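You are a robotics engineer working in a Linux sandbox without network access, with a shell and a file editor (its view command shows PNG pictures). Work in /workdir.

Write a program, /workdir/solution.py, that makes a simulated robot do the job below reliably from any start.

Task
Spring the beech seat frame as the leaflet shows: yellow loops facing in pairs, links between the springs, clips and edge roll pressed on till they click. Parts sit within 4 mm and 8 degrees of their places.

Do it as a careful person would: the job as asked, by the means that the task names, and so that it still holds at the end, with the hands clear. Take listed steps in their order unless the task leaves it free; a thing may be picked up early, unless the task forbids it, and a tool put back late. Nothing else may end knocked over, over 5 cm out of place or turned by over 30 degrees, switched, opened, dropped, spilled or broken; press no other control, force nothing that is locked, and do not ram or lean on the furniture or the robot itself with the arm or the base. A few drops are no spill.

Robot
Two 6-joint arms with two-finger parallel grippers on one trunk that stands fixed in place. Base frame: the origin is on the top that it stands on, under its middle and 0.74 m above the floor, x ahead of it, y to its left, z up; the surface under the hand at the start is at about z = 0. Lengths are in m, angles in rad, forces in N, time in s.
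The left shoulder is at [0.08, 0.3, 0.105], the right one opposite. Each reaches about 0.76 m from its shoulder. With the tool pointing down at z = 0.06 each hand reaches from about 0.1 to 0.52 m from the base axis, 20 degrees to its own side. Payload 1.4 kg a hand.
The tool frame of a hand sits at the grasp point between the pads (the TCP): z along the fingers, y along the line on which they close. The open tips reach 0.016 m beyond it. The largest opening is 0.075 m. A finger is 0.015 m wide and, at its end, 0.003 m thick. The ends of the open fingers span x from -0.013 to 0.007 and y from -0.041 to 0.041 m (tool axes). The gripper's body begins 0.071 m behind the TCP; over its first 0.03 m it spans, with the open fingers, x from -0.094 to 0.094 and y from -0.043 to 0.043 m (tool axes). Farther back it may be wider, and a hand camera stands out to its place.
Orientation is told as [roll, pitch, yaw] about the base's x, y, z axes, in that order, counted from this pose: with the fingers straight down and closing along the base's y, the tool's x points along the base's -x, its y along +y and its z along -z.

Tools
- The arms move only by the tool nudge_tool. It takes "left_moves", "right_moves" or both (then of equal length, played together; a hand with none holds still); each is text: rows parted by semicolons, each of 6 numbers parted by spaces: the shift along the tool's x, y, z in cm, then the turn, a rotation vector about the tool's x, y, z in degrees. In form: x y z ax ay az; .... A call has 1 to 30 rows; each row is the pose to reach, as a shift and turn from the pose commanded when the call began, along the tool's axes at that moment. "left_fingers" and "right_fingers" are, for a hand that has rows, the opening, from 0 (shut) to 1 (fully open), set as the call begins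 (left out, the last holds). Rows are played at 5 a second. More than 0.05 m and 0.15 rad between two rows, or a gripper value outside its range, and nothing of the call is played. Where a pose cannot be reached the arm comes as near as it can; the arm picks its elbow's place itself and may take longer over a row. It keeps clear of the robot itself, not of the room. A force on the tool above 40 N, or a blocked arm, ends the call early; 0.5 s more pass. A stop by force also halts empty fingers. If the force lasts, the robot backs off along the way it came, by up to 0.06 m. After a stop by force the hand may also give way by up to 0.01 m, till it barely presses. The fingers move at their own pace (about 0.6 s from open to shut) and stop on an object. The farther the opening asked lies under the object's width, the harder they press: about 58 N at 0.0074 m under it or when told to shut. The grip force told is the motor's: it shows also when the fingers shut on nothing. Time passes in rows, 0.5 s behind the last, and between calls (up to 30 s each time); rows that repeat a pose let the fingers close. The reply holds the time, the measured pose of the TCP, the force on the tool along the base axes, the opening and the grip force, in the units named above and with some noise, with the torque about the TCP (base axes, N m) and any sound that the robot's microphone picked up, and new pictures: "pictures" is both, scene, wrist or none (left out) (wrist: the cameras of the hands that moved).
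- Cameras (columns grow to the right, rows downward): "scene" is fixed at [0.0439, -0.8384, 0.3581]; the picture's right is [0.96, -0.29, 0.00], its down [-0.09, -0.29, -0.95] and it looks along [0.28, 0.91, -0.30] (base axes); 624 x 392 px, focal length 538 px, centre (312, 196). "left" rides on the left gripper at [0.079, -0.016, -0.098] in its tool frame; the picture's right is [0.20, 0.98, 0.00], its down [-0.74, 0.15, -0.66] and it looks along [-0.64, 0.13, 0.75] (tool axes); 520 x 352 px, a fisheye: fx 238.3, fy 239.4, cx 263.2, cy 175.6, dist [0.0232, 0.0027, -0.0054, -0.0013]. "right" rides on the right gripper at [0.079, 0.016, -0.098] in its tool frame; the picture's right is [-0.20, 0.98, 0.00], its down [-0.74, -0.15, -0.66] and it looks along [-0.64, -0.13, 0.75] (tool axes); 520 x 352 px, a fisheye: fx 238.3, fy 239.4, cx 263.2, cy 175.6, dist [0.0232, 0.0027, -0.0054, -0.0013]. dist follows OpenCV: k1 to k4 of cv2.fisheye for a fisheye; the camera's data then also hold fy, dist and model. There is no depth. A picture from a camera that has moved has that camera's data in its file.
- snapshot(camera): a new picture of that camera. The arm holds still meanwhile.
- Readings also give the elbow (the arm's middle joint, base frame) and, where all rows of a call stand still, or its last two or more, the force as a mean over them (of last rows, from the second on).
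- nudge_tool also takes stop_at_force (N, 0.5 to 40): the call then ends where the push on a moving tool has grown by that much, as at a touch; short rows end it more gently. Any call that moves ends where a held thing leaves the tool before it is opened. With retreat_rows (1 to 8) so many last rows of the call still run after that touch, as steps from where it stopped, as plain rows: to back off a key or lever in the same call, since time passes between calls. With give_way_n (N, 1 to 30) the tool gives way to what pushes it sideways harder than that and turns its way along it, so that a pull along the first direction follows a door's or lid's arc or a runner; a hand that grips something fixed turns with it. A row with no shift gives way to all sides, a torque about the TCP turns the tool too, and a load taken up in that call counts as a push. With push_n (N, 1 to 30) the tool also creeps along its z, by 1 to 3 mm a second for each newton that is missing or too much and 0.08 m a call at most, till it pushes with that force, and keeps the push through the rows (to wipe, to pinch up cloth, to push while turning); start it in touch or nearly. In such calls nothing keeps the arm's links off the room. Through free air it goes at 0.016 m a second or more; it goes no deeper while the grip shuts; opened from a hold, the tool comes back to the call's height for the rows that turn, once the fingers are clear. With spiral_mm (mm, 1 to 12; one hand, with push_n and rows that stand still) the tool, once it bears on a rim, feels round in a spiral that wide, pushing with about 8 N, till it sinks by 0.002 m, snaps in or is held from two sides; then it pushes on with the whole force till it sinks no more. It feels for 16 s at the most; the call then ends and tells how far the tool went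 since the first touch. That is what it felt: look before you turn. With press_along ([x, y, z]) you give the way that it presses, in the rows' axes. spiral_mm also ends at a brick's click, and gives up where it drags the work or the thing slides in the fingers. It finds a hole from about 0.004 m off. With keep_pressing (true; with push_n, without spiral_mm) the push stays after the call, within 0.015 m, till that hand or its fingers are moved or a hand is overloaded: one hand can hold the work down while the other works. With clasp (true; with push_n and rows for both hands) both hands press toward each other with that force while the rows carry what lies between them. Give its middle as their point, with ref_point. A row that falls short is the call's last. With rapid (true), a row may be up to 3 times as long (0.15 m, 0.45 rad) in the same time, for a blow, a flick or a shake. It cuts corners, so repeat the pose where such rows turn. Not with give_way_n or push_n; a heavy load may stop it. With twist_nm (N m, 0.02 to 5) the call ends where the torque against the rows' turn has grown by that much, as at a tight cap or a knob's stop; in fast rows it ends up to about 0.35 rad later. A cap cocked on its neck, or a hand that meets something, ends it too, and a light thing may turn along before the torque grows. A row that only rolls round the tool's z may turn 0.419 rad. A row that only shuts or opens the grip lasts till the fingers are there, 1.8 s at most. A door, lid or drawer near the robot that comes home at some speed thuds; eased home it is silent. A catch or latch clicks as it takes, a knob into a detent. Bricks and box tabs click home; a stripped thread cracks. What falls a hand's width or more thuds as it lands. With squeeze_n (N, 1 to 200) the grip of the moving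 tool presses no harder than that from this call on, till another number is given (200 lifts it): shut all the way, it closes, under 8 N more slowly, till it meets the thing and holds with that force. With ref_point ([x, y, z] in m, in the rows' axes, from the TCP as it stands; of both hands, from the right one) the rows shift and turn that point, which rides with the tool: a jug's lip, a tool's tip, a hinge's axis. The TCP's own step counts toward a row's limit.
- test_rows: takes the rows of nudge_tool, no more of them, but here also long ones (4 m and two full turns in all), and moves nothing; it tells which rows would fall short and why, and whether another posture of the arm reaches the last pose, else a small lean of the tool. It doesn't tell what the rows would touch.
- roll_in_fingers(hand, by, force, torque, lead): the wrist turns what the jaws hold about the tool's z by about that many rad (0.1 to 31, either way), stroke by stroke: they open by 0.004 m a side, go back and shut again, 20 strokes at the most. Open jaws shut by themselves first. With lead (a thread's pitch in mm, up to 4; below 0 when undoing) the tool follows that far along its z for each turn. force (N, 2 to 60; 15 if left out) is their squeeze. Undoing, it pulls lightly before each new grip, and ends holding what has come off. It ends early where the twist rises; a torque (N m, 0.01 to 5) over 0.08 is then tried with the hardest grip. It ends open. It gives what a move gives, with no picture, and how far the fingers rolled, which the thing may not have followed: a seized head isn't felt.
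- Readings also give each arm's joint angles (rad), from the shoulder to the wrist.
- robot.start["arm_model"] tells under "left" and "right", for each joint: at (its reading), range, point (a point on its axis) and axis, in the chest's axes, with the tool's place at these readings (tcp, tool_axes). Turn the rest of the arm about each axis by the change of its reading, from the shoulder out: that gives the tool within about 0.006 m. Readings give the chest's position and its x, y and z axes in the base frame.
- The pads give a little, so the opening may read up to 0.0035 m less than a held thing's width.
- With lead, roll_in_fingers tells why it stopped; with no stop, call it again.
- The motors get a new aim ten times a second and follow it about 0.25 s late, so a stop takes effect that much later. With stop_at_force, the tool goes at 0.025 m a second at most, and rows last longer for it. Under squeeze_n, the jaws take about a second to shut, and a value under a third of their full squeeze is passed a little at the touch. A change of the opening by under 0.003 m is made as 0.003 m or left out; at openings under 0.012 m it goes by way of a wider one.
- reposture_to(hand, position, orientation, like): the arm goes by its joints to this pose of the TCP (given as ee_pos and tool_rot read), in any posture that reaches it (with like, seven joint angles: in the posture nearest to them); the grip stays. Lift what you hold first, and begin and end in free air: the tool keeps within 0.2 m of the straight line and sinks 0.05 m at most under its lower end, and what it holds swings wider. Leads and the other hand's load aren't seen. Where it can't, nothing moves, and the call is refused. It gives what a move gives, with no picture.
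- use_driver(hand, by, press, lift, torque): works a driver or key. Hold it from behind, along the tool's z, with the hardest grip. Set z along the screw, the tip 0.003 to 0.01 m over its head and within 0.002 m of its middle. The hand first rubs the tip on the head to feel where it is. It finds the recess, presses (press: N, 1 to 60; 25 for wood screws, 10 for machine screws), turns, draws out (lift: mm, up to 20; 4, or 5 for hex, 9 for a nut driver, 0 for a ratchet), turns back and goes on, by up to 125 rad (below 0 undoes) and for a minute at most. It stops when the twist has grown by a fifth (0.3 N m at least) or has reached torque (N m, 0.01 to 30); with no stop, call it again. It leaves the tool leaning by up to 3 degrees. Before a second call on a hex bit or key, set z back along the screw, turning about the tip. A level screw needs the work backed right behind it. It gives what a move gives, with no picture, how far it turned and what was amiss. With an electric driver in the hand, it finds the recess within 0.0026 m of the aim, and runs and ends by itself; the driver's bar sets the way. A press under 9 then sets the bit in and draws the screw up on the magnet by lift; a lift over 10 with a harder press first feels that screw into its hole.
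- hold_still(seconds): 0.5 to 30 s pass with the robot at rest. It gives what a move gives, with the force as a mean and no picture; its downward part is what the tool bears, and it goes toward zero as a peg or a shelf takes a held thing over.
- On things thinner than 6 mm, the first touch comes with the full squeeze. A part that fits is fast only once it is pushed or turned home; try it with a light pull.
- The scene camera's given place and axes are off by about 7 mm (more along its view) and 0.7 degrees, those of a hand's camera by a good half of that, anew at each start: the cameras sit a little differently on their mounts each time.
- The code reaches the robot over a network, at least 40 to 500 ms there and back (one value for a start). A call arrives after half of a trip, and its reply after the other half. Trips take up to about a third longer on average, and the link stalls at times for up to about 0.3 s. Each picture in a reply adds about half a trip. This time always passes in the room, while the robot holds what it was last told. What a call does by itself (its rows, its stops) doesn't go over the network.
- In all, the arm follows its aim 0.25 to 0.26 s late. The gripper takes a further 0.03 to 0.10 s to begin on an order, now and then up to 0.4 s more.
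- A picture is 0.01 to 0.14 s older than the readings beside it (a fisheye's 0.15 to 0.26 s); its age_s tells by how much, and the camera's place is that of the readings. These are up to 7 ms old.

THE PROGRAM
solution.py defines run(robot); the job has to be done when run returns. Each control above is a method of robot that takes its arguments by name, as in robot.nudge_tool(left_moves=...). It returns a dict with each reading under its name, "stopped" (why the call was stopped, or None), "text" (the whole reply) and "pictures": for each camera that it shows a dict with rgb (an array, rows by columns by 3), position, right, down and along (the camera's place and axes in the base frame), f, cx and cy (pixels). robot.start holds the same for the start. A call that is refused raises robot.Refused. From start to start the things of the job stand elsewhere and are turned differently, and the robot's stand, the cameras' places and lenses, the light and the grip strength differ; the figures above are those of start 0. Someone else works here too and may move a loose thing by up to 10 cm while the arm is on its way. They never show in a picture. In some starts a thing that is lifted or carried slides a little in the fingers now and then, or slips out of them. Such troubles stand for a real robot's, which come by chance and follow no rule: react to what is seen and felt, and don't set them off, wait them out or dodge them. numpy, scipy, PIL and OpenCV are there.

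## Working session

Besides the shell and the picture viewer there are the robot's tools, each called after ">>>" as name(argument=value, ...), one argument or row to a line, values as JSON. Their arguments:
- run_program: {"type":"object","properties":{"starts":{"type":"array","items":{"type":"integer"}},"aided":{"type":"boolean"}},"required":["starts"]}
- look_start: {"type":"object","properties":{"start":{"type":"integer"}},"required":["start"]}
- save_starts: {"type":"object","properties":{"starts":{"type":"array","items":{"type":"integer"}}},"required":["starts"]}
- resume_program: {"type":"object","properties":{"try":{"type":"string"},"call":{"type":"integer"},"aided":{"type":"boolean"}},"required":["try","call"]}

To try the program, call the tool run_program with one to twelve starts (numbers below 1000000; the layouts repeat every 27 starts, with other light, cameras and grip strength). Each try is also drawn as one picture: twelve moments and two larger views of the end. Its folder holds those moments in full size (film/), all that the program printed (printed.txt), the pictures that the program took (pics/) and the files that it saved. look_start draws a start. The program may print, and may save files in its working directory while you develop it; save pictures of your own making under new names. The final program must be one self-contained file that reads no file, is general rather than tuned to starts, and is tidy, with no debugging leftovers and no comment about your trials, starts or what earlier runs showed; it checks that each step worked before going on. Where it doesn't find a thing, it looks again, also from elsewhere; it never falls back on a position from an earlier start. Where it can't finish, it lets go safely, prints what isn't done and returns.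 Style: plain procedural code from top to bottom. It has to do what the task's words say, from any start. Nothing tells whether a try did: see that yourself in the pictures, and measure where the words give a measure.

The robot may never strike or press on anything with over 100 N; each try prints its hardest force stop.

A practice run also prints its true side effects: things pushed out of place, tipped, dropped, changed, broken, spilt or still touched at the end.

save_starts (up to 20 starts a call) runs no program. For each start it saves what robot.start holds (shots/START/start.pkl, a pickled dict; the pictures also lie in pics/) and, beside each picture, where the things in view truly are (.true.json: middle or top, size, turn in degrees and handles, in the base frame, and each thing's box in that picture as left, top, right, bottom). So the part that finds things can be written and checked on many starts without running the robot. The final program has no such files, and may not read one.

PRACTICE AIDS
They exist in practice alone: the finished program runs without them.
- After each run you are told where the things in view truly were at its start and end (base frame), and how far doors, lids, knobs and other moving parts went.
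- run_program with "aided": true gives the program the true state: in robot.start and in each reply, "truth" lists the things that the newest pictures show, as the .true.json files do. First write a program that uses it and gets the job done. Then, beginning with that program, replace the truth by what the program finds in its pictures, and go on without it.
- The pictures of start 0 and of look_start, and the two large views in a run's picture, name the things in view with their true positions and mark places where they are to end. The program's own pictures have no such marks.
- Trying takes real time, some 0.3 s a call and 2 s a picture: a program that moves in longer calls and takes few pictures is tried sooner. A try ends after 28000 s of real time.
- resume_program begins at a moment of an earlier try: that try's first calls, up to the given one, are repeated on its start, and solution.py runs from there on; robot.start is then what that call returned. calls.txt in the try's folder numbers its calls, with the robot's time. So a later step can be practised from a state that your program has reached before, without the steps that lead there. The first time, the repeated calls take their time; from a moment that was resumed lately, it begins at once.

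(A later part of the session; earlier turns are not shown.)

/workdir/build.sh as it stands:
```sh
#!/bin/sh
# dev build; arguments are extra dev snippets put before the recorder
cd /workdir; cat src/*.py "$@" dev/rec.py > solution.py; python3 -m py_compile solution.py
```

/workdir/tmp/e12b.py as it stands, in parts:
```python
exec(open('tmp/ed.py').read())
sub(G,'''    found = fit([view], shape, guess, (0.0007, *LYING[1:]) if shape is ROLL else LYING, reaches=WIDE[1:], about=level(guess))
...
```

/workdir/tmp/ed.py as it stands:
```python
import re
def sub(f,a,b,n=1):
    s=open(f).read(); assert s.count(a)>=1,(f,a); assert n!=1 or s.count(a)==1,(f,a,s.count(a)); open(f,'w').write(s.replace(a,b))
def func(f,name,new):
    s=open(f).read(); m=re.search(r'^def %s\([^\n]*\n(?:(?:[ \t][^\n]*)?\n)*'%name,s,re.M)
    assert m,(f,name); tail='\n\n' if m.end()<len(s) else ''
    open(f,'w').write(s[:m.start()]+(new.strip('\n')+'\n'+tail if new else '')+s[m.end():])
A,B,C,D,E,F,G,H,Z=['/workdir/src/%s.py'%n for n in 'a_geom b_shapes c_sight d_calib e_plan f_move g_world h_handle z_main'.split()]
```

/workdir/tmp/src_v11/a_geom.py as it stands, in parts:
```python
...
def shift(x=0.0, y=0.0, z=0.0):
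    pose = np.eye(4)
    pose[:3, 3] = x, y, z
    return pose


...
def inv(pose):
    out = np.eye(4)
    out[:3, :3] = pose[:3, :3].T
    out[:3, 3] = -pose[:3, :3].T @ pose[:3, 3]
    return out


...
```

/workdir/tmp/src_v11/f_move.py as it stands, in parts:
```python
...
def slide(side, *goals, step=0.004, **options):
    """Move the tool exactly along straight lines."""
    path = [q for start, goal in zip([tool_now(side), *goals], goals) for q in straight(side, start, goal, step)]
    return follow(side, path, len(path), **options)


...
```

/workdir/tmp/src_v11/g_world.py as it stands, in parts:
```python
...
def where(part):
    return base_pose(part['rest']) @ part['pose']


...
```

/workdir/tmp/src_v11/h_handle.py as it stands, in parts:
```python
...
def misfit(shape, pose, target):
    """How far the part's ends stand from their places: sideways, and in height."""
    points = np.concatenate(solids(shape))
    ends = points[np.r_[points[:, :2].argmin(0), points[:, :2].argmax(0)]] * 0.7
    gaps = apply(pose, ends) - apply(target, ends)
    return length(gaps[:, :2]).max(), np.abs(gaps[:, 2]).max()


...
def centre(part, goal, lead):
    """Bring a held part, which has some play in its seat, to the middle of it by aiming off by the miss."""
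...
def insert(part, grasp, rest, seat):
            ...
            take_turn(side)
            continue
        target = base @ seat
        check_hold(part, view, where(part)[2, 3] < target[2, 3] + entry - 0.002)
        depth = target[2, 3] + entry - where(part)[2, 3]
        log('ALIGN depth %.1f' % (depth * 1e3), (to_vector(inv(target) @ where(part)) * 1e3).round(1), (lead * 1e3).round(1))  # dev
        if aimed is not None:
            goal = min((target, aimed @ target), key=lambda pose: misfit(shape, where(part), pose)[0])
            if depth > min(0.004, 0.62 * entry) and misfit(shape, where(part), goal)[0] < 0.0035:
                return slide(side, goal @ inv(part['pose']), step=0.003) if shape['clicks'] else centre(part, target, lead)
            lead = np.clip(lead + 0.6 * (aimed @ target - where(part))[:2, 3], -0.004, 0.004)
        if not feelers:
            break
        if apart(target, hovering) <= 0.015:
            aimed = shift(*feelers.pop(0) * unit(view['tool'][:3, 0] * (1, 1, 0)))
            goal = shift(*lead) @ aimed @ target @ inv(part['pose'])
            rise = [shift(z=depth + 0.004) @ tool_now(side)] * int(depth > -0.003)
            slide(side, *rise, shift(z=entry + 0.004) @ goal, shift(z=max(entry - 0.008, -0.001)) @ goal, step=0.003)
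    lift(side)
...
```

```bash
cd /workdir && for r in $(ls runs | grep -E "^04[4-7]"); do grep -B7 "GRIP FAILED" runs/$r/log.txt | grep -v -E "RSS|learn" | awk -v r=$r '/=====/{buf=""} {buf=buf "\n" $0} /GRIP FAILED/{print r buf; buf=""}' | sed -E 's/ +/ /g' | cut -c1-150; done | head -120
```

```text
044_start104
[124] ===== clip left cost 3.1 True width 0.016 lean -30 at [ 0. -0.] [ 0.189 -0.206 -2.619] [-0.093 -0.1103] 
[124] swing tight [ 6.5 25.6 4. 5. 22.3 3.1 3.9 14.6 2.7]
[129] track board 0.81 492 3
[129] relocate 0.75 42 [ 0. -0.3 -0.1 -1.5 0.1 0.2]
[130] BLOCKED [ -4.1 4.5 9.8 -23.2 2.1 -9.1]
[131] GRIP FAILED
044_start5007
[229] ===== clip left cost 0.4 True width 0.016 lean 15 at [-0. 0.] [ 0.288 -0.132 -0.494] [0.093 0.1103] 
[233] track board 0.82 244 1
[233] relocate 1.0 51 [-0.1 -0.1 -0.1 0.5 0. 1.4]
[234] BLOCKED [ 2.3 2. 5.4 -7.1 13.9 0.5]
[235] GRIP FAILED
044_start5042
[89] ===== spring left cost 0.3 True width 0.0285 lean 10 at [-0. 0.] [0.434 0.599 0.169] [0.093 0. ] 
[91] track spring 0.97 195 2
[92] BLOCKED [ 2.5 -1.3 5.7 4.4 8.5 -0.8]
[93] GRIP FAILED
044_start5060
[278] ===== link right cost 0.2 True width 0.018 lean 10 at [-0. 0.] [ 0.367 -0.3 1.19 ] [-0.062 0. ] 
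[282] track link 0.0 0 0
[282] GRIP FAILED
044_start5084
[307] ===== link right cost 0.2 True width 0.018 lean 10 at [-0. 0.] [ 0.402 -0.287 1.207] [0.062 0. ] 
[311] track link 0.0 0 0
[311] GRIP FAILED
044_start5099
[277] ===== link right cost 0.9 True width 0.018 lean 20 at [ 0. -0.] [ 0.378 -0.246 2.158] [0.062 0. ] 
[280] track link 0.0 0 0
[280] GRIP FAILED
045_start109
[172] ===== clip right cost 0.7 True width 0.016 lean 20 at [ 0. -0.] [ 0.251 -0.187 -2.905] [-0.031 -0.1103] 
[175] swing tight [ 4. 20.5 3.5 3.5 19.5 2.8 3.6 15.4 3. ]
[177] track board 0.27 176 11
[177] FIND board
[179] track board 0.87 398 9
[179] GRIP FAILED
045_start109
[196] ===== clip right cost 0.4 True width 0.016 lean 15 at [ 0. -0.] [ 0.305 -0.174 -2.905] [-0.093 -0.1103] 
[199] swing tight [ 5.1 20.4 3.6 4.3 19.2 2.9 4. 15.2 3. ]
[201] track board 0.18 83 5
[201] FIND board
[203] track board 0.82 325 9
[203] GRIP FAILED
045_start109
--
[226] track board 0.37 196 7
[226] FIND board
[226] swing 2
[228] swing tight [ 9.4 28.3 7.6 8.3 25.7 6.1 7.3 19.5 4.8]
[231] track board 0.32 112 4
[231] found board [ 0.256 -0.116 0.234]
[231] track board 0.8 292 0
[231] GRIP FAILED
045_start109
[313] ===== link left cost 0.0 True width 0.018 lean 5 at [ 0. -0.] [ 0.132 -0.12 0.764] [0.062 0. ] 
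[313] swing tight [ 5.5 21.8 5. 5.5 20.5 4.5 5.2 16.5 4.5]
[316] swing 2
[319] track link 0.65 59 3
[319] tumbled? 0.12
[319] GRIP FAILED
045_start109
[328] ===== link left cost 0.7 True width 0.018 lean 20 at [-0. 0.] [ 0.422 -0.057 -1.311] [0.062 0. ] 
[328] swing tight [ 7.4 33.3 6.5 7. 33.3 6.3 6.8 28.2 6.2]
[332] track link 0.11 10 8
[332] GRIP FAILED
045_start109
[337] ===== link left cost 1.7 True width 0.018 lean 20 at [-0. 0.] [ 0.425 -0.057 -1.305] [0.062 0. ] 
[337] swing tight [ 7.9 22.1 4.7 7.3 20.5 4.3 6.8 16.6 4.3]
[341] track link 0.15 14 8
[341] GRIP FAILED
045_start109
[345] ===== link left cost 2.7 True width 0.018 lean 20 at [-0. 0.] [ 0.426 -0.059 -1.308] [0.062 0. ] 
[345] swing tight [ 7.9 22.1 4.8 7.3 20.7 4.3 6.8 16.6 4.3]
[349] track link 0.1 9 6
[349] GRIP FAILED
045_start109
[353] ===== link left cost 2.8 True width 0.064 lean 25 at [-0. -0.] [ 0.425 -0.058 -1.307] [0.062 0. ] 
[353] swing tight [ 7.9 22.1 4.8 7.3 20.6 4.3 6.8 16.6 4.3]
[357] track link 0.13 12 7
[357] GRIP FAILED
045_start109
[370] ===== link left cost 0.5 True width 0.018 lean -0 at [-0. 0.] [ 0.128 0.128 -0.33 ] [0.062 0. ] 
[370] swing tight [13.5 23.1 15. 10.5 21.6 14.2 6.4 17.4 11.4]
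[376] track link 0.13 11 8
[376] GRIP FAILED
045_start109
[412] ===== link right cost 2.5 False width 0.018 lean -0 at [ 0. -0.] [ 0.443 -0.195 -2.099] [ 0. -0.0245] 
[413] swing tight [10.4 25.1 6.7 9.6 22.9 5.4 8.5 17.8 4.6]
[416] track link 0.15 15 2
[416] GRIP FAILED
045_start109
[418] ===== link right cost 3.2 False width 0.018 lean 20 at [ 0. -0.] [ 0.443 -0.195 -2.097] [ 0. -0.0245] 
[420] track link 0.11 11 4
[420] GRIP FAILED
045_start109
[422] ===== link right cost 3.5 False width 0.018 lean -0 at [ 0. -0.] [ 0.443 -0.196 -2.1 ] [ 0. -0.0245] 
[424] track link 0.22 22 7
[424] GRIP FAILED
045_start112
[386] ===== link left cost 0.0 True width 0.018 lean 5 at [ 0. -0.] [0.154 0.09 3.067] [0. 0.0245] 
[386] swing 7
[392] track link 0.0 0 0
[392] GRIP FAILED
045_start114
[116] swing tight [ 7.6 20.8 6.5 6.6 19.3 4.6 6.1 15.4 4.2]
[118] swing 5
[121] track board 0.84 659 3
[121] relocate 0.88 46 [ 0.1 0.2 -0.2 2.2 -0.4 -0.3]
[122] TEXT ["left hand out of reach, approached as far as the arm can: row 7 (row 7: the arm would meet the robot's body; short by 0.008 m and 0.017 r
[122] BLOCKED [-3.9 0.6 6.5 5.1 1.8 1.1]
[123] GRIP FAILED
045_start114
--
[320] TEXT ['stops so far: 1'] None
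[320] swing tight [ 6.3 21.4 5. 5.4 19.5 2.6 4.5 14.7 2.5]
[321] TEXT ['stops so far: 1'] None
[322] TEXT ['stops so far: 1'] None
[323] track link 0.99 88 5
[323] tumbled? -0.61
```

```bash
cd /workdir && for r in $(ls runs | grep -E "^04[67]"); do grep -B7 "GRIP FAILED" runs/$r/log.txt | grep -v -E "RSS|learn|swing|stops so far" | awk -v r=$r '/=====/{buf=""} {buf=buf "\n" $0} /GRIP FAILED/{print r buf; buf=""}' | sed -E 's/ +/ /g' | cut -c1-170 | grep -v "GRIP FAILED"; done | head -70
```

```text
046_start148
[333] ===== link right cost 6.6 False width 0.018 lean 35 at [-0. 0.] [ 0.607 -0.126 1.106] [-0.062 0. ] 
[335] track link 0.0 0 0
046_start154
[329] ===== link right cost 5.3 False width 0.064 lean 20 at [0. 0.] [ 0.546 -0.115 1.712] [0. 0.0245] 
[335] track link 1.0 101 4
[335] tumbled? -0.22
[336] BLOCKED [ 3.9 -3.7 4.4 4.9 12.6 -3.1]
046_start159
[305] ===== link left cost 3.0 True width 0.018 lean -30 at [-0. 0.] [ 0.522 -0.036 1.486] [0. 0.0245] 
[308] track link 0.83 82 2
[308] tumbled? -0.05
[309] BLOCKED [ -4.4 2.6 6. -14.6 -7. -3.9]
046_start159
[310] ===== link left cost 4.0 True width 0.018 lean -30 at [-0. 0.] [ 0.519 -0.036 1.482] [0. 0.0245] 
[312] track link 0.84 79 1
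[312] tumbled? -0.06
[313] BLOCKED [ -5.8 1.4 3.2 -8.9 -10.8 -9.8]
046_start159
[336] ===== link left cost 2.7 True width 0.018 lean 40 at [ 0. -0.] [ 0.421 -0.198 2.07 ] [0. 0.0245] 
[343] track link 0.99 82 4
[343] tumbled? -0.57
[344] BLOCKED [ 6.7 -0.8 4.6 1.9 12.4 -0.8]
046_start159
[381] ===== edge roll left cost 0.0 True width 0.025 lean -0 at [ 0. -0.] [0.294 0.008 3.134] [ 0. -0.146] 
[383] track edge roll 0.0 0 0
046_start160
[374] ===== link right cost 5.8 False width 0.064 lean 25 at [0. 0.] [ 0.599 -0.215 1.525] [0. 0.0245] 
[377] track link 0.0 0 0
047_start105
[351] ===== link left cost 3.1 True width 0.018 lean -30 at [-0. 0.] [ 0.521 -0.035 1.502] [0. 0.0245] 
[354] track link 0.88 76 3
[354] tumbled? -0.06
[355] BLOCKED [ -5. 2.3 4.8 -10.6 -13.3 -5.2]
047_start105
[356] ===== link left cost 4.0 True width 0.018 lean -30 at [-0. 0.] [ 0.52 -0.038 1.482] [0. 0.0245] 
[358] track link 0.8 71 1
[358] tumbled? -0.10
[359] BLOCKED [ -5.8 1.3 3.9 -7.7 -13.4 -6.9]
047_start148
[376] ===== link right cost 4.5 False width 0.018 lean -20 at [ 0. -0.] [ 0.57 -0.262 1.283] [0. 0.0245] 
[379] track link 0.0 0 0
```

```bash
cd /workdir && cat > tmp/e1.py <<'EOF'
exec(open('tmp/ed.py').read())
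sub(H,"""            if depth > min(0.004, 0.62 * entry) and misfit(shape, where(part), goal)[0] < 0.0035:
                return slide(side, goal @ inv(part['pose']), step=0.003) if shape['clicks'] else centre(part, target, lead)
""","""            if depth > min(0.004, 0.62 * entry) and misfit(shape, where(part), goal)[0] < max(0.0035, depth - 0.0025):
                miss = (goal - where(part))[:2, 3]
                home = shift(*np.clip(miss, -0.003, 0.003) - miss) @ goal @ inv(part['pose'])
                return slide(side, home, step=0.003) if shape['clicks'] else centre(part, target, lead)
""")
EOF
python3 tmp/e1.py && ./build.sh
cat tmp/fakeall.sh; sh tmp/fakeall.sh 0 5 2>&1 | tail -5
```

```text
#!/bin/sh
cd /workdir; echo "$@" | tr ' ' '\n' | OMP_NUM_THREADS=1 xargs -P2 -I{} sh -c 'python3 dev/fake.py {} 2>&1 | tr "\n" "|" | cut -c1-250; echo " $(grep -E -o "DRAW|STUCK|SEARCH [a-z]*|AGAIN|FAILED|SKEW|REOPENED|NOT HOME" /tmp/fake/{}/log.txt | sort | uniq -c | tr -s " " | tr "\n" ",")"' | paste - - 
layout 0 in place 17 of 17; picks 18 calls 364 pics 90 sim 847 s, cpu 57 s|	 
layout 5 in place 17 of 17; picks 19 calls 383 pics 91 sim 914 s, cpu 60 s|	 
```

>>> run_program(
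  starts=[168,169,170,171,172,173,174,175,176,177,178,179],
)

```text
start 168: the program ran to its end; ended at 1069 s after 408 calls; force stops 0; side effects: none; picture: runs/048_start168/film.png
truly, at the start (base frame, m): beech seat frame middle [0.286, 0.267, 0.022], turned -88.0 degrees; zigzag spring middle [0.167, 0.593, 0.01], turned 12.0 degrees; zigzag spring middle [0.268, 0.588, 0.01], turned 7.0 degrees; zigzag spring middle [0.36, 0.574, 0.01], turned 3.0 degrees; zigzag spring middle [0.444, 0.567, 0.01], turned -1.0 degrees; spring link middle [0.346, -0.059, 0.01], turned -113.0 degrees; spring link middle [0.336, -0.204, 0.01], turned -102.0 degrees; spring link middle [0.563, -0.067, 0.01], turned 40.0 degrees; spring link middle [0.44, -0.122, 0.01], turned -133.0 degrees; spring clip middle [0.19, -0.049, 0.019], turned -113.0 degrees; spring clip middle [0.172, -0.091, 0.019], turned -113.0 degrees; spring clip middle [0.154, -0.133, 0.019], turned -113.0 degrees; spring clip middle [0.242, -0.071, 0.019], turned -113.0 degrees; spring clip middle [0.223, -0.113, 0.019], turned -113.0 degrees; spring clip middle [0.205, -0.156, 0.019], turned -113.0 degrees; spring clip middle [0.187, -0.198, 0.019], turned -113.0 degrees
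truly, at the end (base frame, m): beech seat frame middle [0.319, 0.28, 0.022], turned -83.0 degrees; zigzag spring middle [0.317, 0.374, 0.038], turned -82.0 degrees; zigzag spring middle [0.341, 0.19, 0.038], turned 97.0 degrees; zigzag spring middle [0.333, 0.252, 0.038], turned -83.0 degrees; zigzag spring middle [0.326, 0.312, 0.038], turned 97.0 degrees; spring link middle [0.321, 0.342, 0.048], turned 98.0 degrees; spring link middle [0.337, 0.22, 0.048], turned -83.0 degrees; spring link middle [0.305, 0.279, 0.048], turned 98.0 degrees; spring link middle [0.353, 0.284, 0.048], turned 97.0 degrees; spring clip middle [0.208, 0.36, 0.031], turned 97.0 degrees; spring clip middle [0.435, 0.326, 0.031], turned -83.0 degrees; spring clip middle [0.427, 0.388, 0.031], turned -82.0 degrees; spring clip middle [0.224, 0.237, 0.031], turned -83.0 degrees; spring clip middle [0.451, 0.203, 0.031], turned -82.0 degrees; spring clip middle [0.232, 0.175, 0.031], turned -83.0 degrees; spring clip middle [0.443, 0.265, 0.031], turned -83.0 degrees

start 169: the program ran to its end; ended at 1027 s after 407 calls; force stops 0; side effects: none; picture: runs/048_start169/film.png
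truly, at the start (base frame, m): beech seat frame middle [0.367, 0.252, 0.022], turned -93.0 degrees; zigzag spring middle [0.209, 0.589, 0.01], turned 5.0 degrees; zigzag spring middle [0.319, 0.564, 0.01], turned -20.0 degrees; zigzag spring middle [0.432, 0.594, 0.01], turned 2.0 degrees; zigzag spring middle [0.6, 0.654, 0.01], turned 14.0 degrees; spring link middle [0.359, -0.099, 0.01], turned -75.0 degrees; spring link middle [0.531, -0.188, 0.01], turned -94.0 degrees; spring link middle [0.563, -0.05, 0.01], turned 132.0 degrees; spring link middle [0.427, -0.223, 0.01], turned -48.0 degrees; spring clip middle [0.2, -0.121, 0.019], turned -64.0 degrees; spring clip middle [0.22, -0.162, 0.019], turned -64.0 degrees; spring clip middle [0.24, -0.203, 0.019], turned -64.0 degrees; spring clip middle [0.231, -0.055, 0.019], turned -64.0 degrees; spring clip middle [0.251, -0.096, 0.019], turned -64.0 degrees; spring clip middle [0.271, -0.138, 0.019], turned -64.0 degrees; spring clip middle [0.291, -0.179, 0.019], turned -64.0 degrees
truly, at the end (base frame, m): beech seat frame middle [0.367, 0.252, 0.022], turned -93.0 degrees; zigzag spring middle [0.383, 0.345, 0.038], turned -93.0 degrees; zigzag spring middle [0.375, 0.221, 0.038], turned -94.0 degrees; zigzag spring middle [0.379, 0.283, 0.038], turned 86.0 degrees; zigzag spring middle [0.37, 0.16, 0.038], turned 86.0 degrees; spring link middle [0.382, 0.314, 0.048], turned 87.0 degrees; spring link middle [0.372, 0.19, 0.048], turned -94.0 degrees; spring link middle [0.353, 0.253, 0.048], turned 87.0 degrees; spring link middle [0.402, 0.251, 0.048], turned -93.0 degrees; spring clip middle [0.489, 0.276, 0.031], turned 87.0 degrees; spring clip middle [0.485, 0.214, 0.031], turned 87.0 degrees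; spring clip middle [0.273, 0.351, 0.031], turned 87.0 degrees; spring clip middle [0.493, 0.338, 0.031], turned 87.0 degrees; spring clip middle [0.269, 0.289, 0.031], turned 87.0 degrees; spring clip middle [0.265, 0.228, 0.031], turned -94.0 degrees; spring clip middle [0.261, 0.166, 0.031], turned 86.0 degrees

start 170: the program ran to its end; ended at 1028 s after 402 calls; force stops 0; side effects: none; picture: runs/048_start170/film.png
truly, at the start (base frame, m): beech seat frame middle [0.308, 0.037, 0.022], turned -84.0 degrees; zigzag spring middle [0.238, 0.393, 0.01], turned 15.0 degrees; zigzag spring middle [0.344, 0.386, 0.01], turned 3.0 degrees; zigzag spring middle [0.419, 0.365, 0.01], turned 0.0 degrees; zigzag spring middle [0.523, 0.351, 0.01], turned -7.0 degrees; spring link middle [0.446, -0.305, 0.01], turned -97.0 degrees; spring link middle [0.375, -0.411, 0.01], turned 108.0 degrees; spring link middle [0.397, -0.289, 0.01], turned -112.0 degrees; spring link middle [0.519, -0.388, 0.01], turned -77.0 degrees; spring clip middle [0.213, -0.276, 0.019], turned -116.0 degrees; spring clip middle [0.193, -0.317, 0.019], turned -116.0 degrees; spring clip middle [0.172, -0.358, 0.019], turned -116.0 degrees; spring clip middle [0.152, -0.4, 0.019], turned -116.0 degrees; spring clip middle [0.263, -0.301, 0.019], turned -116.0 degrees; spring clip middle [0.243, -0.342, 0.019], turned -116.0 degrees; spring clip middle [0.223, -0.383, 0.019], turned -116.0 degrees
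truly, at the end (base frame, m): beech seat frame middle [0.308, 0.037, 0.022], turned -84.0 degrees; zigzag spring middle [0.314, 0.068, 0.038], turned 96.0 degrees; zigzag spring middle [0.308, 0.13, 0.038], turned -84.0 degrees; zigzag spring middle [0.321, 0.008, 0.038], turned -84.0 degrees; zigzag spring middle [0.328, -0.055, 0.038], turned 96.0 degrees; spring link middle [0.324, -0.024, 0.048], turned -84.0 degrees; spring link middle [0.293, 0.035, 0.048], turned -84.0 degrees; spring link middle [0.31, 0.099, 0.048], turned -84.0 degrees; spring link middle [0.342, 0.04, 0.048], turned 96.0 degrees; spring clip middle [0.424, 0.081, 0.031], turned -85.0 degrees; spring clip middle [0.437, -0.043, 0.031], turned 96.0 degrees; spring clip middle [0.198, 0.119, 0.031], turned 96.0 degrees; spring clip middle [0.218, -0.066, 0.031], turned 96.0 degrees; spring clip middle [0.431, 0.019, 0.031], turned -84.0 degrees; spring clip middle [0.417, 0.142, 0.031], turned -84.0 degrees; spring clip middle [0.211, -0.005, 0.031], turned -84.0 degrees

start 171: the program ran to its end; ended at 915 s after 362 calls; force stops 0; side effects: none; picture: runs/048_start171/film.png
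truly, at the start (base frame, m): beech seat frame middle [0.39, -0.184, 0.022], turned 95.0 degrees; zigzag spring middle [0.141, 0.053, 0.01], turned 24.0 degrees; zigzag spring middle [0.269, 0.174, 0.01], turned 0.0 degrees; zigzag spring middle [0.337, 0.129, 0.01], turned 0.0 degrees; zigzag spring middle [0.449, 0.168, 0.01], turned 16.0 degrees; spring link middle [0.402, -0.487, 0.01], turned -118.0 degrees; spring link middle [0.4, -0.632, 0.01], turned -80.0 degrees; spring link middle [0.479, -0.486, 0.01], turned -85.0 degrees; spring link middle [0.553, -0.509, 0.01], turned -60.0 degrees; spring clip middle [0.279, -0.474, 0.019], turned -117.0 degrees; spring clip middle [0.258, -0.515, 0.019], turned -117.0 degrees; spring clip middle [0.237, -0.556, 0.019], turned -117.0 degrees; spring clip middle [0.216, -0.597, 0.019], turned -117.0 degrees; spring clip middle [0.329, -0.499, 0.019], turned -117.0 degrees; spring clip middle [0.308, -0.54, 0.019], turned -117.0 degrees; spring clip middle [0.287, -0.581, 0.019], turned -117.0 degrees
truly, at the end (base frame, m): beech seat frame middle [0.382, -0.185, 0.022], turned 93.0 degrees; zigzag spring middle [0.375, -0.216, 0.038], turned -87.0 degrees; zigzag spring middle [0.377, -0.278, 0.038], turned 93.0 degrees; zigzag spring middle [0.371, -0.155, 0.038], turned 93.0 degrees; zigzag spring middle [0.368, -0.094, 0.038], turned -87.0 degrees; spring link middle [0.376, -0.248, 0.048], turned 93.0 degrees; spring link middle [0.37, -0.125, 0.048], turned 93.0 degrees; spring link middle [0.35, -0.187, 0.048], turned 93.0 degrees; spring link middle [0.398, -0.184, 0.048], turned 93.0 degrees; spring clip middle [0.267, -0.284, 0.031], turned -87.0 degrees; spring clip middle [0.263, -0.222, 0.031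], turned -87.0 degrees; spring clip middle [0.487, -0.272, 0.031], turned -87.0 degrees; spring clip middle [0.477, -0.086, 0.031], turned -87.0 degrees; spring clip middle [0.48, -0.148, 0.031], turned -87.0 degrees; spring clip middle [0.484, -0.21, 0.031], turned -87.0 degrees; edge roll middle [0.517, -0.177, 0.045], turned -87.0 degrees

start 172: the program ran to its end; ended at 1018 s after 380 calls; force stops 0; side effects: none; picture: runs/048_start172/film.png
truly, at the start (base frame, m): beech seat frame middle [0.384, 0.225, 0.022], turned -85.0 degrees; zigzag spring middle [0.146, 0.545, 0.01], turned 29.0 degrees; zigzag spring middle [0.301, 0.598, 0.01], turned -2.0 degrees; zigzag spring middle [0.395, 0.576, 0.01], turned 11.0 degrees; zigzag spring middle [0.545, 0.567, 0.01], turned 163.0 degrees; spring link middle [0.416, -0.053, 0.01], turned -107.0 degrees; spring link middle [0.444, -0.195, 0.01], turned -68.0 degrees; spring link middle [0.526, -0.047, 0.01], turned -112.0 degrees; spring link middle [0.606, -0.175, 0.01], turned -65.0 degrees; spring clip middle [0.258, -0.094, 0.019], turned -80.0 degrees; spring clip middle [0.266, -0.14, 0.019], turned -80.0 degrees; spring clip middle [0.274, -0.185, 0.019], turned -80.0 degrees; spring clip middle [0.281, -0.23, 0.019], turned -80.0 degrees; spring clip middle [0.313, -0.085, 0.019], turned -80.0 degrees; spring clip middle [0.321, -0.13, 0.019], turned -80.0 degrees; spring clip middle [0.329, -0.176, 0.019], turned -80.0 degrees
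truly, at the end (base frame, m): beech seat frame middle [0.384, 0.225, 0.022], turned -85.0 degrees; zigzag spring middle [0.387, 0.319, 0.038], turned -85.0 degrees; zigzag spring middle [0.397, 0.196, 0.038], turned -85.0 degrees; zigzag spring middle [0.392, 0.257, 0.038], turned 95.0 degrees; zigzag spring middle [0.401, 0.134, 0.038], turned 95.0 degrees; spring link middle [0.39, 0.287, 0.048], turned -85.0 degrees; spring link middle [0.42, 0.228, 0.048], turned 95.0 degrees; spring link middle [0.398, 0.165, 0.048], turned -86.0 degrees; spring link middle [0.37, 0.225, 0.048], turned -84.0 degrees; spring clip middle [0.496, 0.329, 0.031], turned -84.0 degrees; spring clip middle [0.282, 0.248, 0.031], turned 95.0 degrees; spring clip middle [0.507, 0.205, 0.031], turned -85.0 degrees; spring clip middle [0.293, 0.124, 0.031], turned -85.0 degrees; spring clip middle [0.501, 0.267, 0.031], turned -85.0 degrees; spring clip middle [0.276, 0.309, 0.031], turned 95.0 degrees; spring clip middle [0.512, 0.143, 0.031], turned -85.0 degrees

start 173: the program ran to its end; ended at 949 s after 363 calls; force stops 0; side effects: none; picture: runs/048_start173/film.png
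truly, at the start (base frame, m): beech seat frame middle [0.32, 0.029, 0.022], turned 82.0 degrees; zigzag spring middle [0.259, 0.396, 0.01], turned -6.0 degrees; zigzag spring middle [0.332, 0.361, 0.01], turned 0.0 degrees; zigzag spring middle [0.405, 0.337, 0.01], turned 4.0 degrees; zigzag spring middle [0.5, 0.362, 0.01], turned 4.0 degrees; spring link middle [0.352, -0.304, 0.01], turned -113.0 degrees; spring link middle [0.559, -0.319, 0.01], turned -77.0 degrees; spring link middle [0.55, -0.175, 0.01], turned -99.0 degrees; spring link middle [0.468, -0.337, 0.01], turned -124.0 degrees; spring clip middle [0.205, -0.294, 0.019], turned -95.0 degrees; spring clip middle [0.201, -0.34, 0.019], turned -95.0 degrees; spring clip middle [0.198, -0.386, 0.019], turned -95.0 degrees; spring clip middle [0.194, -0.431, 0.019], turned -95.0 degrees; spring clip middle [0.261, -0.298, 0.019], turned -95.0 degrees; spring clip middle [0.257, -0.344, 0.019], turned -95.0 degrees; spring clip middle [0.254, -0.39, 0.019], turned -95.0 degrees
truly, at the end (base frame, m): beech seat frame middle [0.32, 0.029, 0.022], turned 82.0 degrees; zigzag spring middle [0.313, 0.059, 0.038], turned 83.0 degrees; zigzag spring middle [0.322, 0.122, 0.038], turned -98.0 degrees; zigzag spring middle [0.297, -0.061, 0.038], turned 82.0 degrees; zigzag spring middle [0.306, 0.0, 0.038], turned -97.0 degrees; spring link middle [0.301, -0.031, 0.048], turned -98.0 degrees; spring link middle [0.334, 0.027, 0.048], turned -97.0 degrees; spring link middle [0.286, 0.032, 0.048], turned -98.0 degrees; spring link middle [0.317, 0.09, 0.048], turned -98.0 degrees; spring clip middle [0.213, 0.137, 0.031], turned -98.0 degrees; spring clip middle [0.205, 0.075, 0.031], turned 82.0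 degrees; spring clip middle [0.432, 0.107, 0.031], turned 82.0 degrees; spring clip middle [0.415, -0.015, 0.031], turned -97.0 degrees; spring clip middle [0.188, -0.048, 0.031], turned -97.0 degrees; spring clip middle [0.197, 0.014, 0.031], turned 82.0 degrees; spring clip middle [0.407, -0.077, 0.031], turned -98.0 degrees

start 174: the program ran to its end; ended at 1051 s after 388 calls; force stops 0; side effects: none; picture: runs/048_start174/film.png
truly, at the start (base frame, m): beech seat frame middle [0.317, 0.186, 0.022], turned -80.0 degrees; zigzag spring middle [0.217, 0.534, 0.01], turned 11.0 degrees; zigzag spring middle [0.319, 0.554, 0.01], turned 9.0 degrees; zigzag spring middle [0.419, 0.509, 0.01], turned -1.0 degrees; zigzag spring middle [0.574, 0.513, 0.01], turned 37.0 degrees; spring link middle [0.533, -0.107, 0.01], turned -81.0 degrees; spring link middle [0.387, -0.237, 0.01], turned -117.0 degrees; spring link middle [0.397, -0.146, 0.01], turned -63.0 degrees; spring link middle [0.514, -0.229, 0.01], turned -118.0 degrees; spring clip middle [0.248, -0.104, 0.019], turned -118.0 degrees; spring clip middle [0.226, -0.145, 0.019], turned -118.0 degrees; spring clip middle [0.204, -0.185, 0.019], turned -118.0 degrees; spring clip middle [0.183, -0.226, 0.019], turned -118.0 degrees; spring clip middle [0.297, -0.13, 0.019], turned -118.0 degrees; spring clip middle [0.275, -0.171, 0.019], turned -118.0 degrees; spring clip middle [0.254, -0.212, 0.019], turned -118.0 degrees
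truly, at the end (base frame, m): beech seat frame middle [0.317, 0.186, 0.022], turned -80.0 degrees; zigzag spring middle [0.31, 0.279, 0.038], turned -80.0 degrees; zigzag spring middle [0.331, 0.157, 0.038], turned -80.0 degrees; zigzag spring middle [0.32, 0.216, 0.038], turned 99.0 degrees; zigzag spring middle [0.343, 0.095, 0.038], turned 100.0 degrees; spring link middle [0.35, 0.191, 0.048], turned -80.0 degrees; spring link middle [0.303, 0.183, 0.048], turned -79.0 degrees; spring link middle [0.315, 0.248, 0.048], turned -81.0 degrees; spring link middle [0.337, 0.126, 0.048], turned -80.0 degrees; spring clip middle [0.202, 0.26, 0.031], turned -79.0 degrees; spring clip middle [0.429, 0.238, 0.031], turned -80.0 degrees; spring clip middle [0.212, 0.199, 0.031], turned -80.0 degrees; spring clip middle [0.44, 0.177, 0.031], turned -80.0 degrees; spring clip middle [0.451, 0.116, 0.031], turned -80.0 degrees; spring clip middle [0.419, 0.299, 0.031], turned -80.0 degrees; spring clip middle [0.234, 0.077, 0.031], turned -80.0 degrees

start 175: the program ran to its end; ended at 2586 s after 808 calls; force stops 0; side effects: none; picture: runs/048_start175/film.png
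truly, at the start (base frame, m): beech seat frame middle [0.39, 0.144, 0.022], turned -87.0 degrees; zigzag spring middle [0.243, 0.443, 0.01], turned -11.0 degrees; zigzag spring middle [0.347, 0.491, 0.01], turned 5.0 degrees; zigzag spring middle [0.425, 0.509, 0.01], turned 1.0 degrees; zigzag spring middle [0.51, 0.475, 0.01], turned -5.0 degrees; spring link middle [0.413, -0.193, 0.01], turned -86.0 degrees; spring link middle [0.551, -0.275, 0.01], turned -107.0 degrees; spring link middle [0.591, -0.144, 0.01], turned -117.0 degrees; spring link middle [0.459, -0.329, 0.01], turned 88.0 degrees; spring clip middle [0.3, -0.201, 0.019], turned -97.0 degrees; spring clip middle [0.294, -0.246, 0.019], turned -97.0 degrees; spring clip middle [0.289, -0.292, 0.019], turned -97.0 degrees; spring clip middle [0.283, -0.338, 0.019], turned -97.0 degrees; spring clip middle [0.356, -0.207, 0.019], turned -97.0 degrees; spring clip middle [0.35, -0.253, 0.019], turned -97.0 degrees; spring clip middle [0.345, -0.299, 0.019], turned -97.0 degrees
truly, at the end (base frame, m): beech seat frame middle [0.39, 0.144, 0.022], turned -87.0 degrees; zigzag spring middle [0.394, 0.237, 0.038], turned -87.0 degrees; zigzag spring middle [0.398, 0.173, 0.038], turned 94.0 degrees; zigzag spring middle [0.402, 0.114, 0.038], turned -87.0 degrees; zigzag spring middle [0.406, 0.052, 0.038], turned 93.0 degrees; spring link middle [0.404, 0.082, 0.048], turned -86.0 degrees; spring link middle [0.207, -0.033, 0.023], turned 135.0 degrees; spring link middle [0.396, 0.205, 0.048], turned 93.0 degrees; spring link middle [0.375, 0.142, 0.048], turned -86.0 degrees; spring clip middle [0.512, 0.12, 0.031], turned -87.0 degrees; spring clip middle [0.508, 0.182, 0.031], turned -86.0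 degrees; spring clip middle [0.284, 0.231, 0.031], turned -87.0 degrees; spring clip middle [0.504, 0.244, 0.031], turned -86.0 degrees; spring clip middle [0.516, 0.059, 0.031], turned -87.0 degrees; spring clip middle [0.288, 0.169, 0.031], turned -87.0 degrees; spring clip middle [0.292, 0.107, 0.031], turned -87.0 degrees
CRASH Traceback (most recent call last):
  File "solution.py", line 1699, in run
    _inner_run(rec)
    ~~~~~~~~~~^^^^^
  File "solution.py", line 1657, in run
    follow_leaflet()
    ~~~~~~~~~~~~~~^^
  File "solution.py", line 1633, in follow_leaflet
    if not fill(shape, seats):
           ~~~~^^^^^^^^^^^^^^
  File "solution.py", line 1616, in fill
    advance(*move)
    ~~~~~~~^^^^^^^
  File "solution.py", line 1553, in advance
    assert SESSION['reply']['time'] < 2500  # dev
           ^^^^^^^^^^^^^^^^^^^^^^^^^^^^^^^
AssertionError

start 176: the program ran to its end; ended at 1099 s after 421 calls; force stops 0; side effects: none; picture: runs/048_start176/film.png
truly, at the start (base frame, m): beech seat frame middle [0.395, 0.076, 0.022], turned -97.0 degrees; zigzag spring middle [0.165, 0.319, 0.01], turned -4.0 degrees; zigzag spring middle [0.274, 0.443, 0.01], turned -14.0 degrees; zigzag spring middle [0.408, 0.411, 0.01], turned 5.0 degrees; zigzag spring middle [0.508, 0.434, 0.01], turned -1.0 degrees; spring link middle [0.41, -0.24, 0.01], turned 18.0 degrees; spring link middle [0.529, -0.362, 0.01], turned -94.0 degrees; spring link middle [0.529, -0.234, 0.01], turned -72.0 degrees; spring link middle [0.629, -0.317, 0.01], turned -103.0 degrees; spring clip middle [0.267, -0.256, 0.019], turned -88.0 degrees; spring clip middle [0.269, -0.302, 0.019], turned -88.0 degrees; spring clip middle [0.27, -0.348, 0.019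], turned -88.0 degrees; spring clip middle [0.272, -0.394, 0.019], turned -88.0 degrees; spring clip middle [0.323, -0.254, 0.019], turned -88.0 degrees; spring clip middle [0.325, -0.3, 0.019], turned -88.0 degrees; spring clip middle [0.326, -0.346, 0.019], turned -88.0 degrees
truly, at the end (base frame, m): beech seat frame middle [0.395, 0.076, 0.022], turned -97.0 degrees; zigzag spring middle [0.393, -0.017, 0.038], turned 83.0 degrees; zigzag spring middle [0.401, 0.045, 0.038], turned -96.0 degrees; zigzag spring middle [0.415, 0.167, 0.038], turned -97.0 degrees; zigzag spring middle [0.407, 0.104, 0.038], turned 83.0 degrees; spring link middle [0.411, 0.135, 0.048], turned 83.0 degrees; spring link middle [0.378, 0.078, 0.048], turned -97.0 degrees; spring link middle [0.397, 0.014, 0.048], turned 83.0 degrees; spring link middle [0.428, 0.072, 0.048], turned -96.0 degrees; spring clip middle [0.306, 0.18, 0.031], turned -97.0 degrees; spring clip middle [0.299, 0.118, 0.031], turned 83.0 degrees; spring clip middle [0.525, 0.154, 0.031], turned -96.0 degrees; spring clip middle [0.518, 0.092, 0.031], turned -97.0 degrees; spring clip middle [0.503, -0.031, 0.031], turned -97.0 degrees; spring clip middle [0.284, -0.005, 0.031], turned -97.0 degrees; spring clip middle [0.51, 0.031, 0.031], turned -97.0 degrees

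start 177: the program ran to its end; ended at 1138 s after 413 calls; force stops 0; side effects: none; picture: runs/048_start177/film.png
truly, at the start (base frame, m): beech seat frame middle [0.304, 0.156, 0.022], turned 5.0 degrees; zigzag spring middle [0.163, 0.454, 0.01], turned 6.0 degrees; zigzag spring middle [0.288, 0.489, 0.01], turned -6.0 degrees; zigzag spring middle [0.394, 0.46, 0.01], turned -6.0 degrees; zigzag spring middle [0.515, 0.47, 0.01], turned -27.0 degrees; spring link middle [0.428, -0.199, 0.01], turned -34.0 degrees; spring link middle [0.414, -0.287, 0.01], turned -129.0 degrees; spring link middle [0.506, -0.079, 0.01], turned -91.0 degrees; spring link middle [0.498, -0.188, 0.01], turned -75.0 degrees; spring clip middle [0.275, -0.186, 0.019], turned -110.0 degrees; spring clip middle [0.26, -0.229, 0.019], turned -110.0 degrees; spring clip middle [0.244, -0.272, 0.019], turned -110.0 degrees; spring clip middle [0.228, -0.315, 0.019], turned -110.0 degrees; spring clip middle [0.328, -0.205, 0.019], turned -110.0 degrees; spring clip middle [0.312, -0.248, 0.019], turned -110.0 degrees; spring clip middle [0.297, -0.291, 0.019], turned -110.0 degrees
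truly, at the end (base frame, m): beech seat frame middle [0.304, 0.156, 0.022], turned 5.0 degrees; zigzag spring middle [0.21, 0.157, 0.038], turned 5.0 degrees; zigzag spring middle [0.273, 0.163, 0.038], turned -175.0 degrees; zigzag spring middle [0.333, 0.168, 0.038], turned 5.0 degrees; zigzag spring middle [0.396, 0.175, 0.038], turned -175.0 degrees; spring link middle [0.306, 0.142, 0.048], turned 5.0 degrees; spring link middle [0.241, 0.161, 0.048], turned 6.0 degrees; spring link middle [0.301, 0.191, 0.048], turned -175.0 degrees; spring link middle [0.365, 0.172, 0.048], turned 6.0 degrees; spring clip middle [0.262, 0.273, 0.031], turned -175.0 degrees; spring clip middle [0.386, 0.284, 0.031], turned 6.0 degrees; spring clip middle [0.405, 0.065, 0.031], turned -175.0 degrees; spring clip middle [0.201, 0.268, 0.031], turned -174.0 degrees; spring clip middle [0.324, 0.279, 0.031], turned -175.0 degrees; spring clip middle [0.344, 0.059, 0.031], turned 5.0 degrees; spring clip middle [0.282, 0.054, 0.031], turned 5.0 degrees

start 178: the program ran to its end; ended at 1102 s after 422 calls; force stops 0; side effects: none; picture: runs/048_start178/film.png
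truly, at the start (base frame, m): beech seat frame middle [0.423, 0.12, 0.022], turned -93.0 degrees; zigzag spring middle [0.207, 0.461, 0.01], turned -28.0 degrees; zigzag spring middle [0.355, 0.5, 0.01], turned 0.0 degrees; zigzag spring middle [0.433, 0.479, 0.01], turned -1.0 degrees; zigzag spring middle [0.526, 0.447, 0.01], turned 1.0 degrees; spring link middle [0.527, -0.196, 0.01], turned -89.0 degrees; spring link middle [0.543, -0.284, 0.01], turned -109.0 degrees; spring link middle [0.431, -0.237, 0.01], turned -82.0 degrees; spring link middle [0.598, -0.202, 0.01], turned -109.0 degrees; spring clip middle [0.273, -0.22, 0.019], turned -80.0 degrees; spring clip middle [0.281, -0.265, 0.019], turned -80.0 degrees; spring clip middle [0.288, -0.311, 0.019], turned -80.0 degrees; spring clip middle [0.296, -0.356, 0.019], turned -80.0 degrees; spring clip middle [0.328, -0.21, 0.019], turned -80.0 degrees; spring clip middle [0.336, -0.256, 0.019], turned -80.0 degrees; spring clip middle [0.344, -0.301, 0.019], turned -80.0 degrees
truly, at the end (base frame, m): beech seat frame middle [0.423, 0.12, 0.022], turned -93.0 degrees; zigzag spring middle [0.428, 0.029, 0.038], turned 87.0 degrees; zigzag spring middle [0.437, 0.212, 0.038], turned -93.0 degrees; zigzag spring middle [0.431, 0.09, 0.038], turned -93.0 degrees; zigzag spring middle [0.434, 0.15, 0.038], turned 87.0 degrees; spring link middle [0.457, 0.12, 0.048], turned -92.0 degrees; spring link middle [0.436, 0.182, 0.048], turned 87.0 degrees; spring link middle [0.428, 0.059, 0.048], turned -93.0 degrees; spring link middle [0.407, 0.122, 0.048], turned -93.0 degrees; spring clip middle [0.327, 0.218, 0.031], turned -93.0 degrees; spring clip middle [0.544, 0.146, 0.031], turned -92.0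 degrees; spring clip middle [0.324, 0.156, 0.031], turned 87.0 degrees; spring clip middle [0.318, 0.032, 0.031], turned -92.0 degrees; spring clip middle [0.541, 0.084, 0.031], turned -93.0 degrees; spring clip middle [0.547, 0.208, 0.031], turned -92.0 degrees; spring clip middle [0.539, 0.022, 0.031], turned -92.0 degrees

start 179: the program ran to its end; ended at 1079 s after 422 calls; force stops 0; side effects: none; picture: runs/048_start179/film.png
truly, at the start (base frame, m): beech seat frame middle [0.335, 0.223, 0.022], turned -170.0 degrees; zigzag spring middle [0.246, 0.531, 0.01], turned -15.0 degrees; zigzag spring middle [0.355, 0.576, 0.01], turned 1.0 degrees; zigzag spring middle [0.419, 0.565, 0.01], turned 0.0 degrees; zigzag spring middle [0.493, 0.561, 0.01], turned -1.0 degrees; spring link middle [0.392, -0.07, 0.01], turned 107.0 degrees; spring link middle [0.409, -0.203, 0.01], turned -99.0 degrees; spring link middle [0.549, -0.106, 0.01], turned -65.0 degrees; spring link middle [0.481, -0.198, 0.01], turned -90.0 degrees; spring clip middle [0.127, -0.068, 0.019], turned -65.0 degrees; spring clip middle [0.147, -0.11, 0.019], turned -65.0 degrees; spring clip middle [0.167, -0.151, 0.019], turned -65.0 degrees; spring clip middle [0.186, -0.193, 0.019], turned -65.0 degrees; spring clip middle [0.178, -0.044, 0.019], turned -65.0 degrees; spring clip middle [0.198, -0.086, 0.019], turned -65.0 degrees; spring clip middle [0.217, -0.127, 0.019], turned -65.0 degrees
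truly, at the end (base frame, m): beech seat frame middle [0.335, 0.223, 0.022], turned -170.0 degrees; zigzag spring middle [0.306, 0.207, 0.038], turned -170.0 degrees; zigzag spring middle [0.364, 0.216, 0.038], turned 9.0 degrees; zigzag spring middle [0.427, 0.228, 0.038], turned -170.0 degrees; zigzag spring middle [0.245, 0.197, 0.038], turned 10.0 degrees; spring link middle [0.396, 0.222, 0.048], turned -169.0 degrees; spring link middle [0.275, 0.203, 0.048], turned 10.0 degrees; spring link middle [0.341, 0.189, 0.048], turned 10.0 degrees; spring link middle [0.331, 0.236, 0.048], turned -171.0 degrees; spring clip middle [0.348, 0.327, 0.031], turned -170.0 degrees; spring clip middle [0.409, 0.338, 0.031], turned 10.0 degrees; spring clip middle [0.386, 0.11, 0.031], turned 10.0 degrees; spring clip middle [0.447, 0.12, 0.031], turned 10.0 degrees; spring clip middle [0.287, 0.316, 0.031], turned -170.0 degrees; spring clip middle [0.226, 0.306, 0.031], turned -170.0 degrees; spring clip middle [0.264, 0.088, 0.031], turned 10.0 degrees
```

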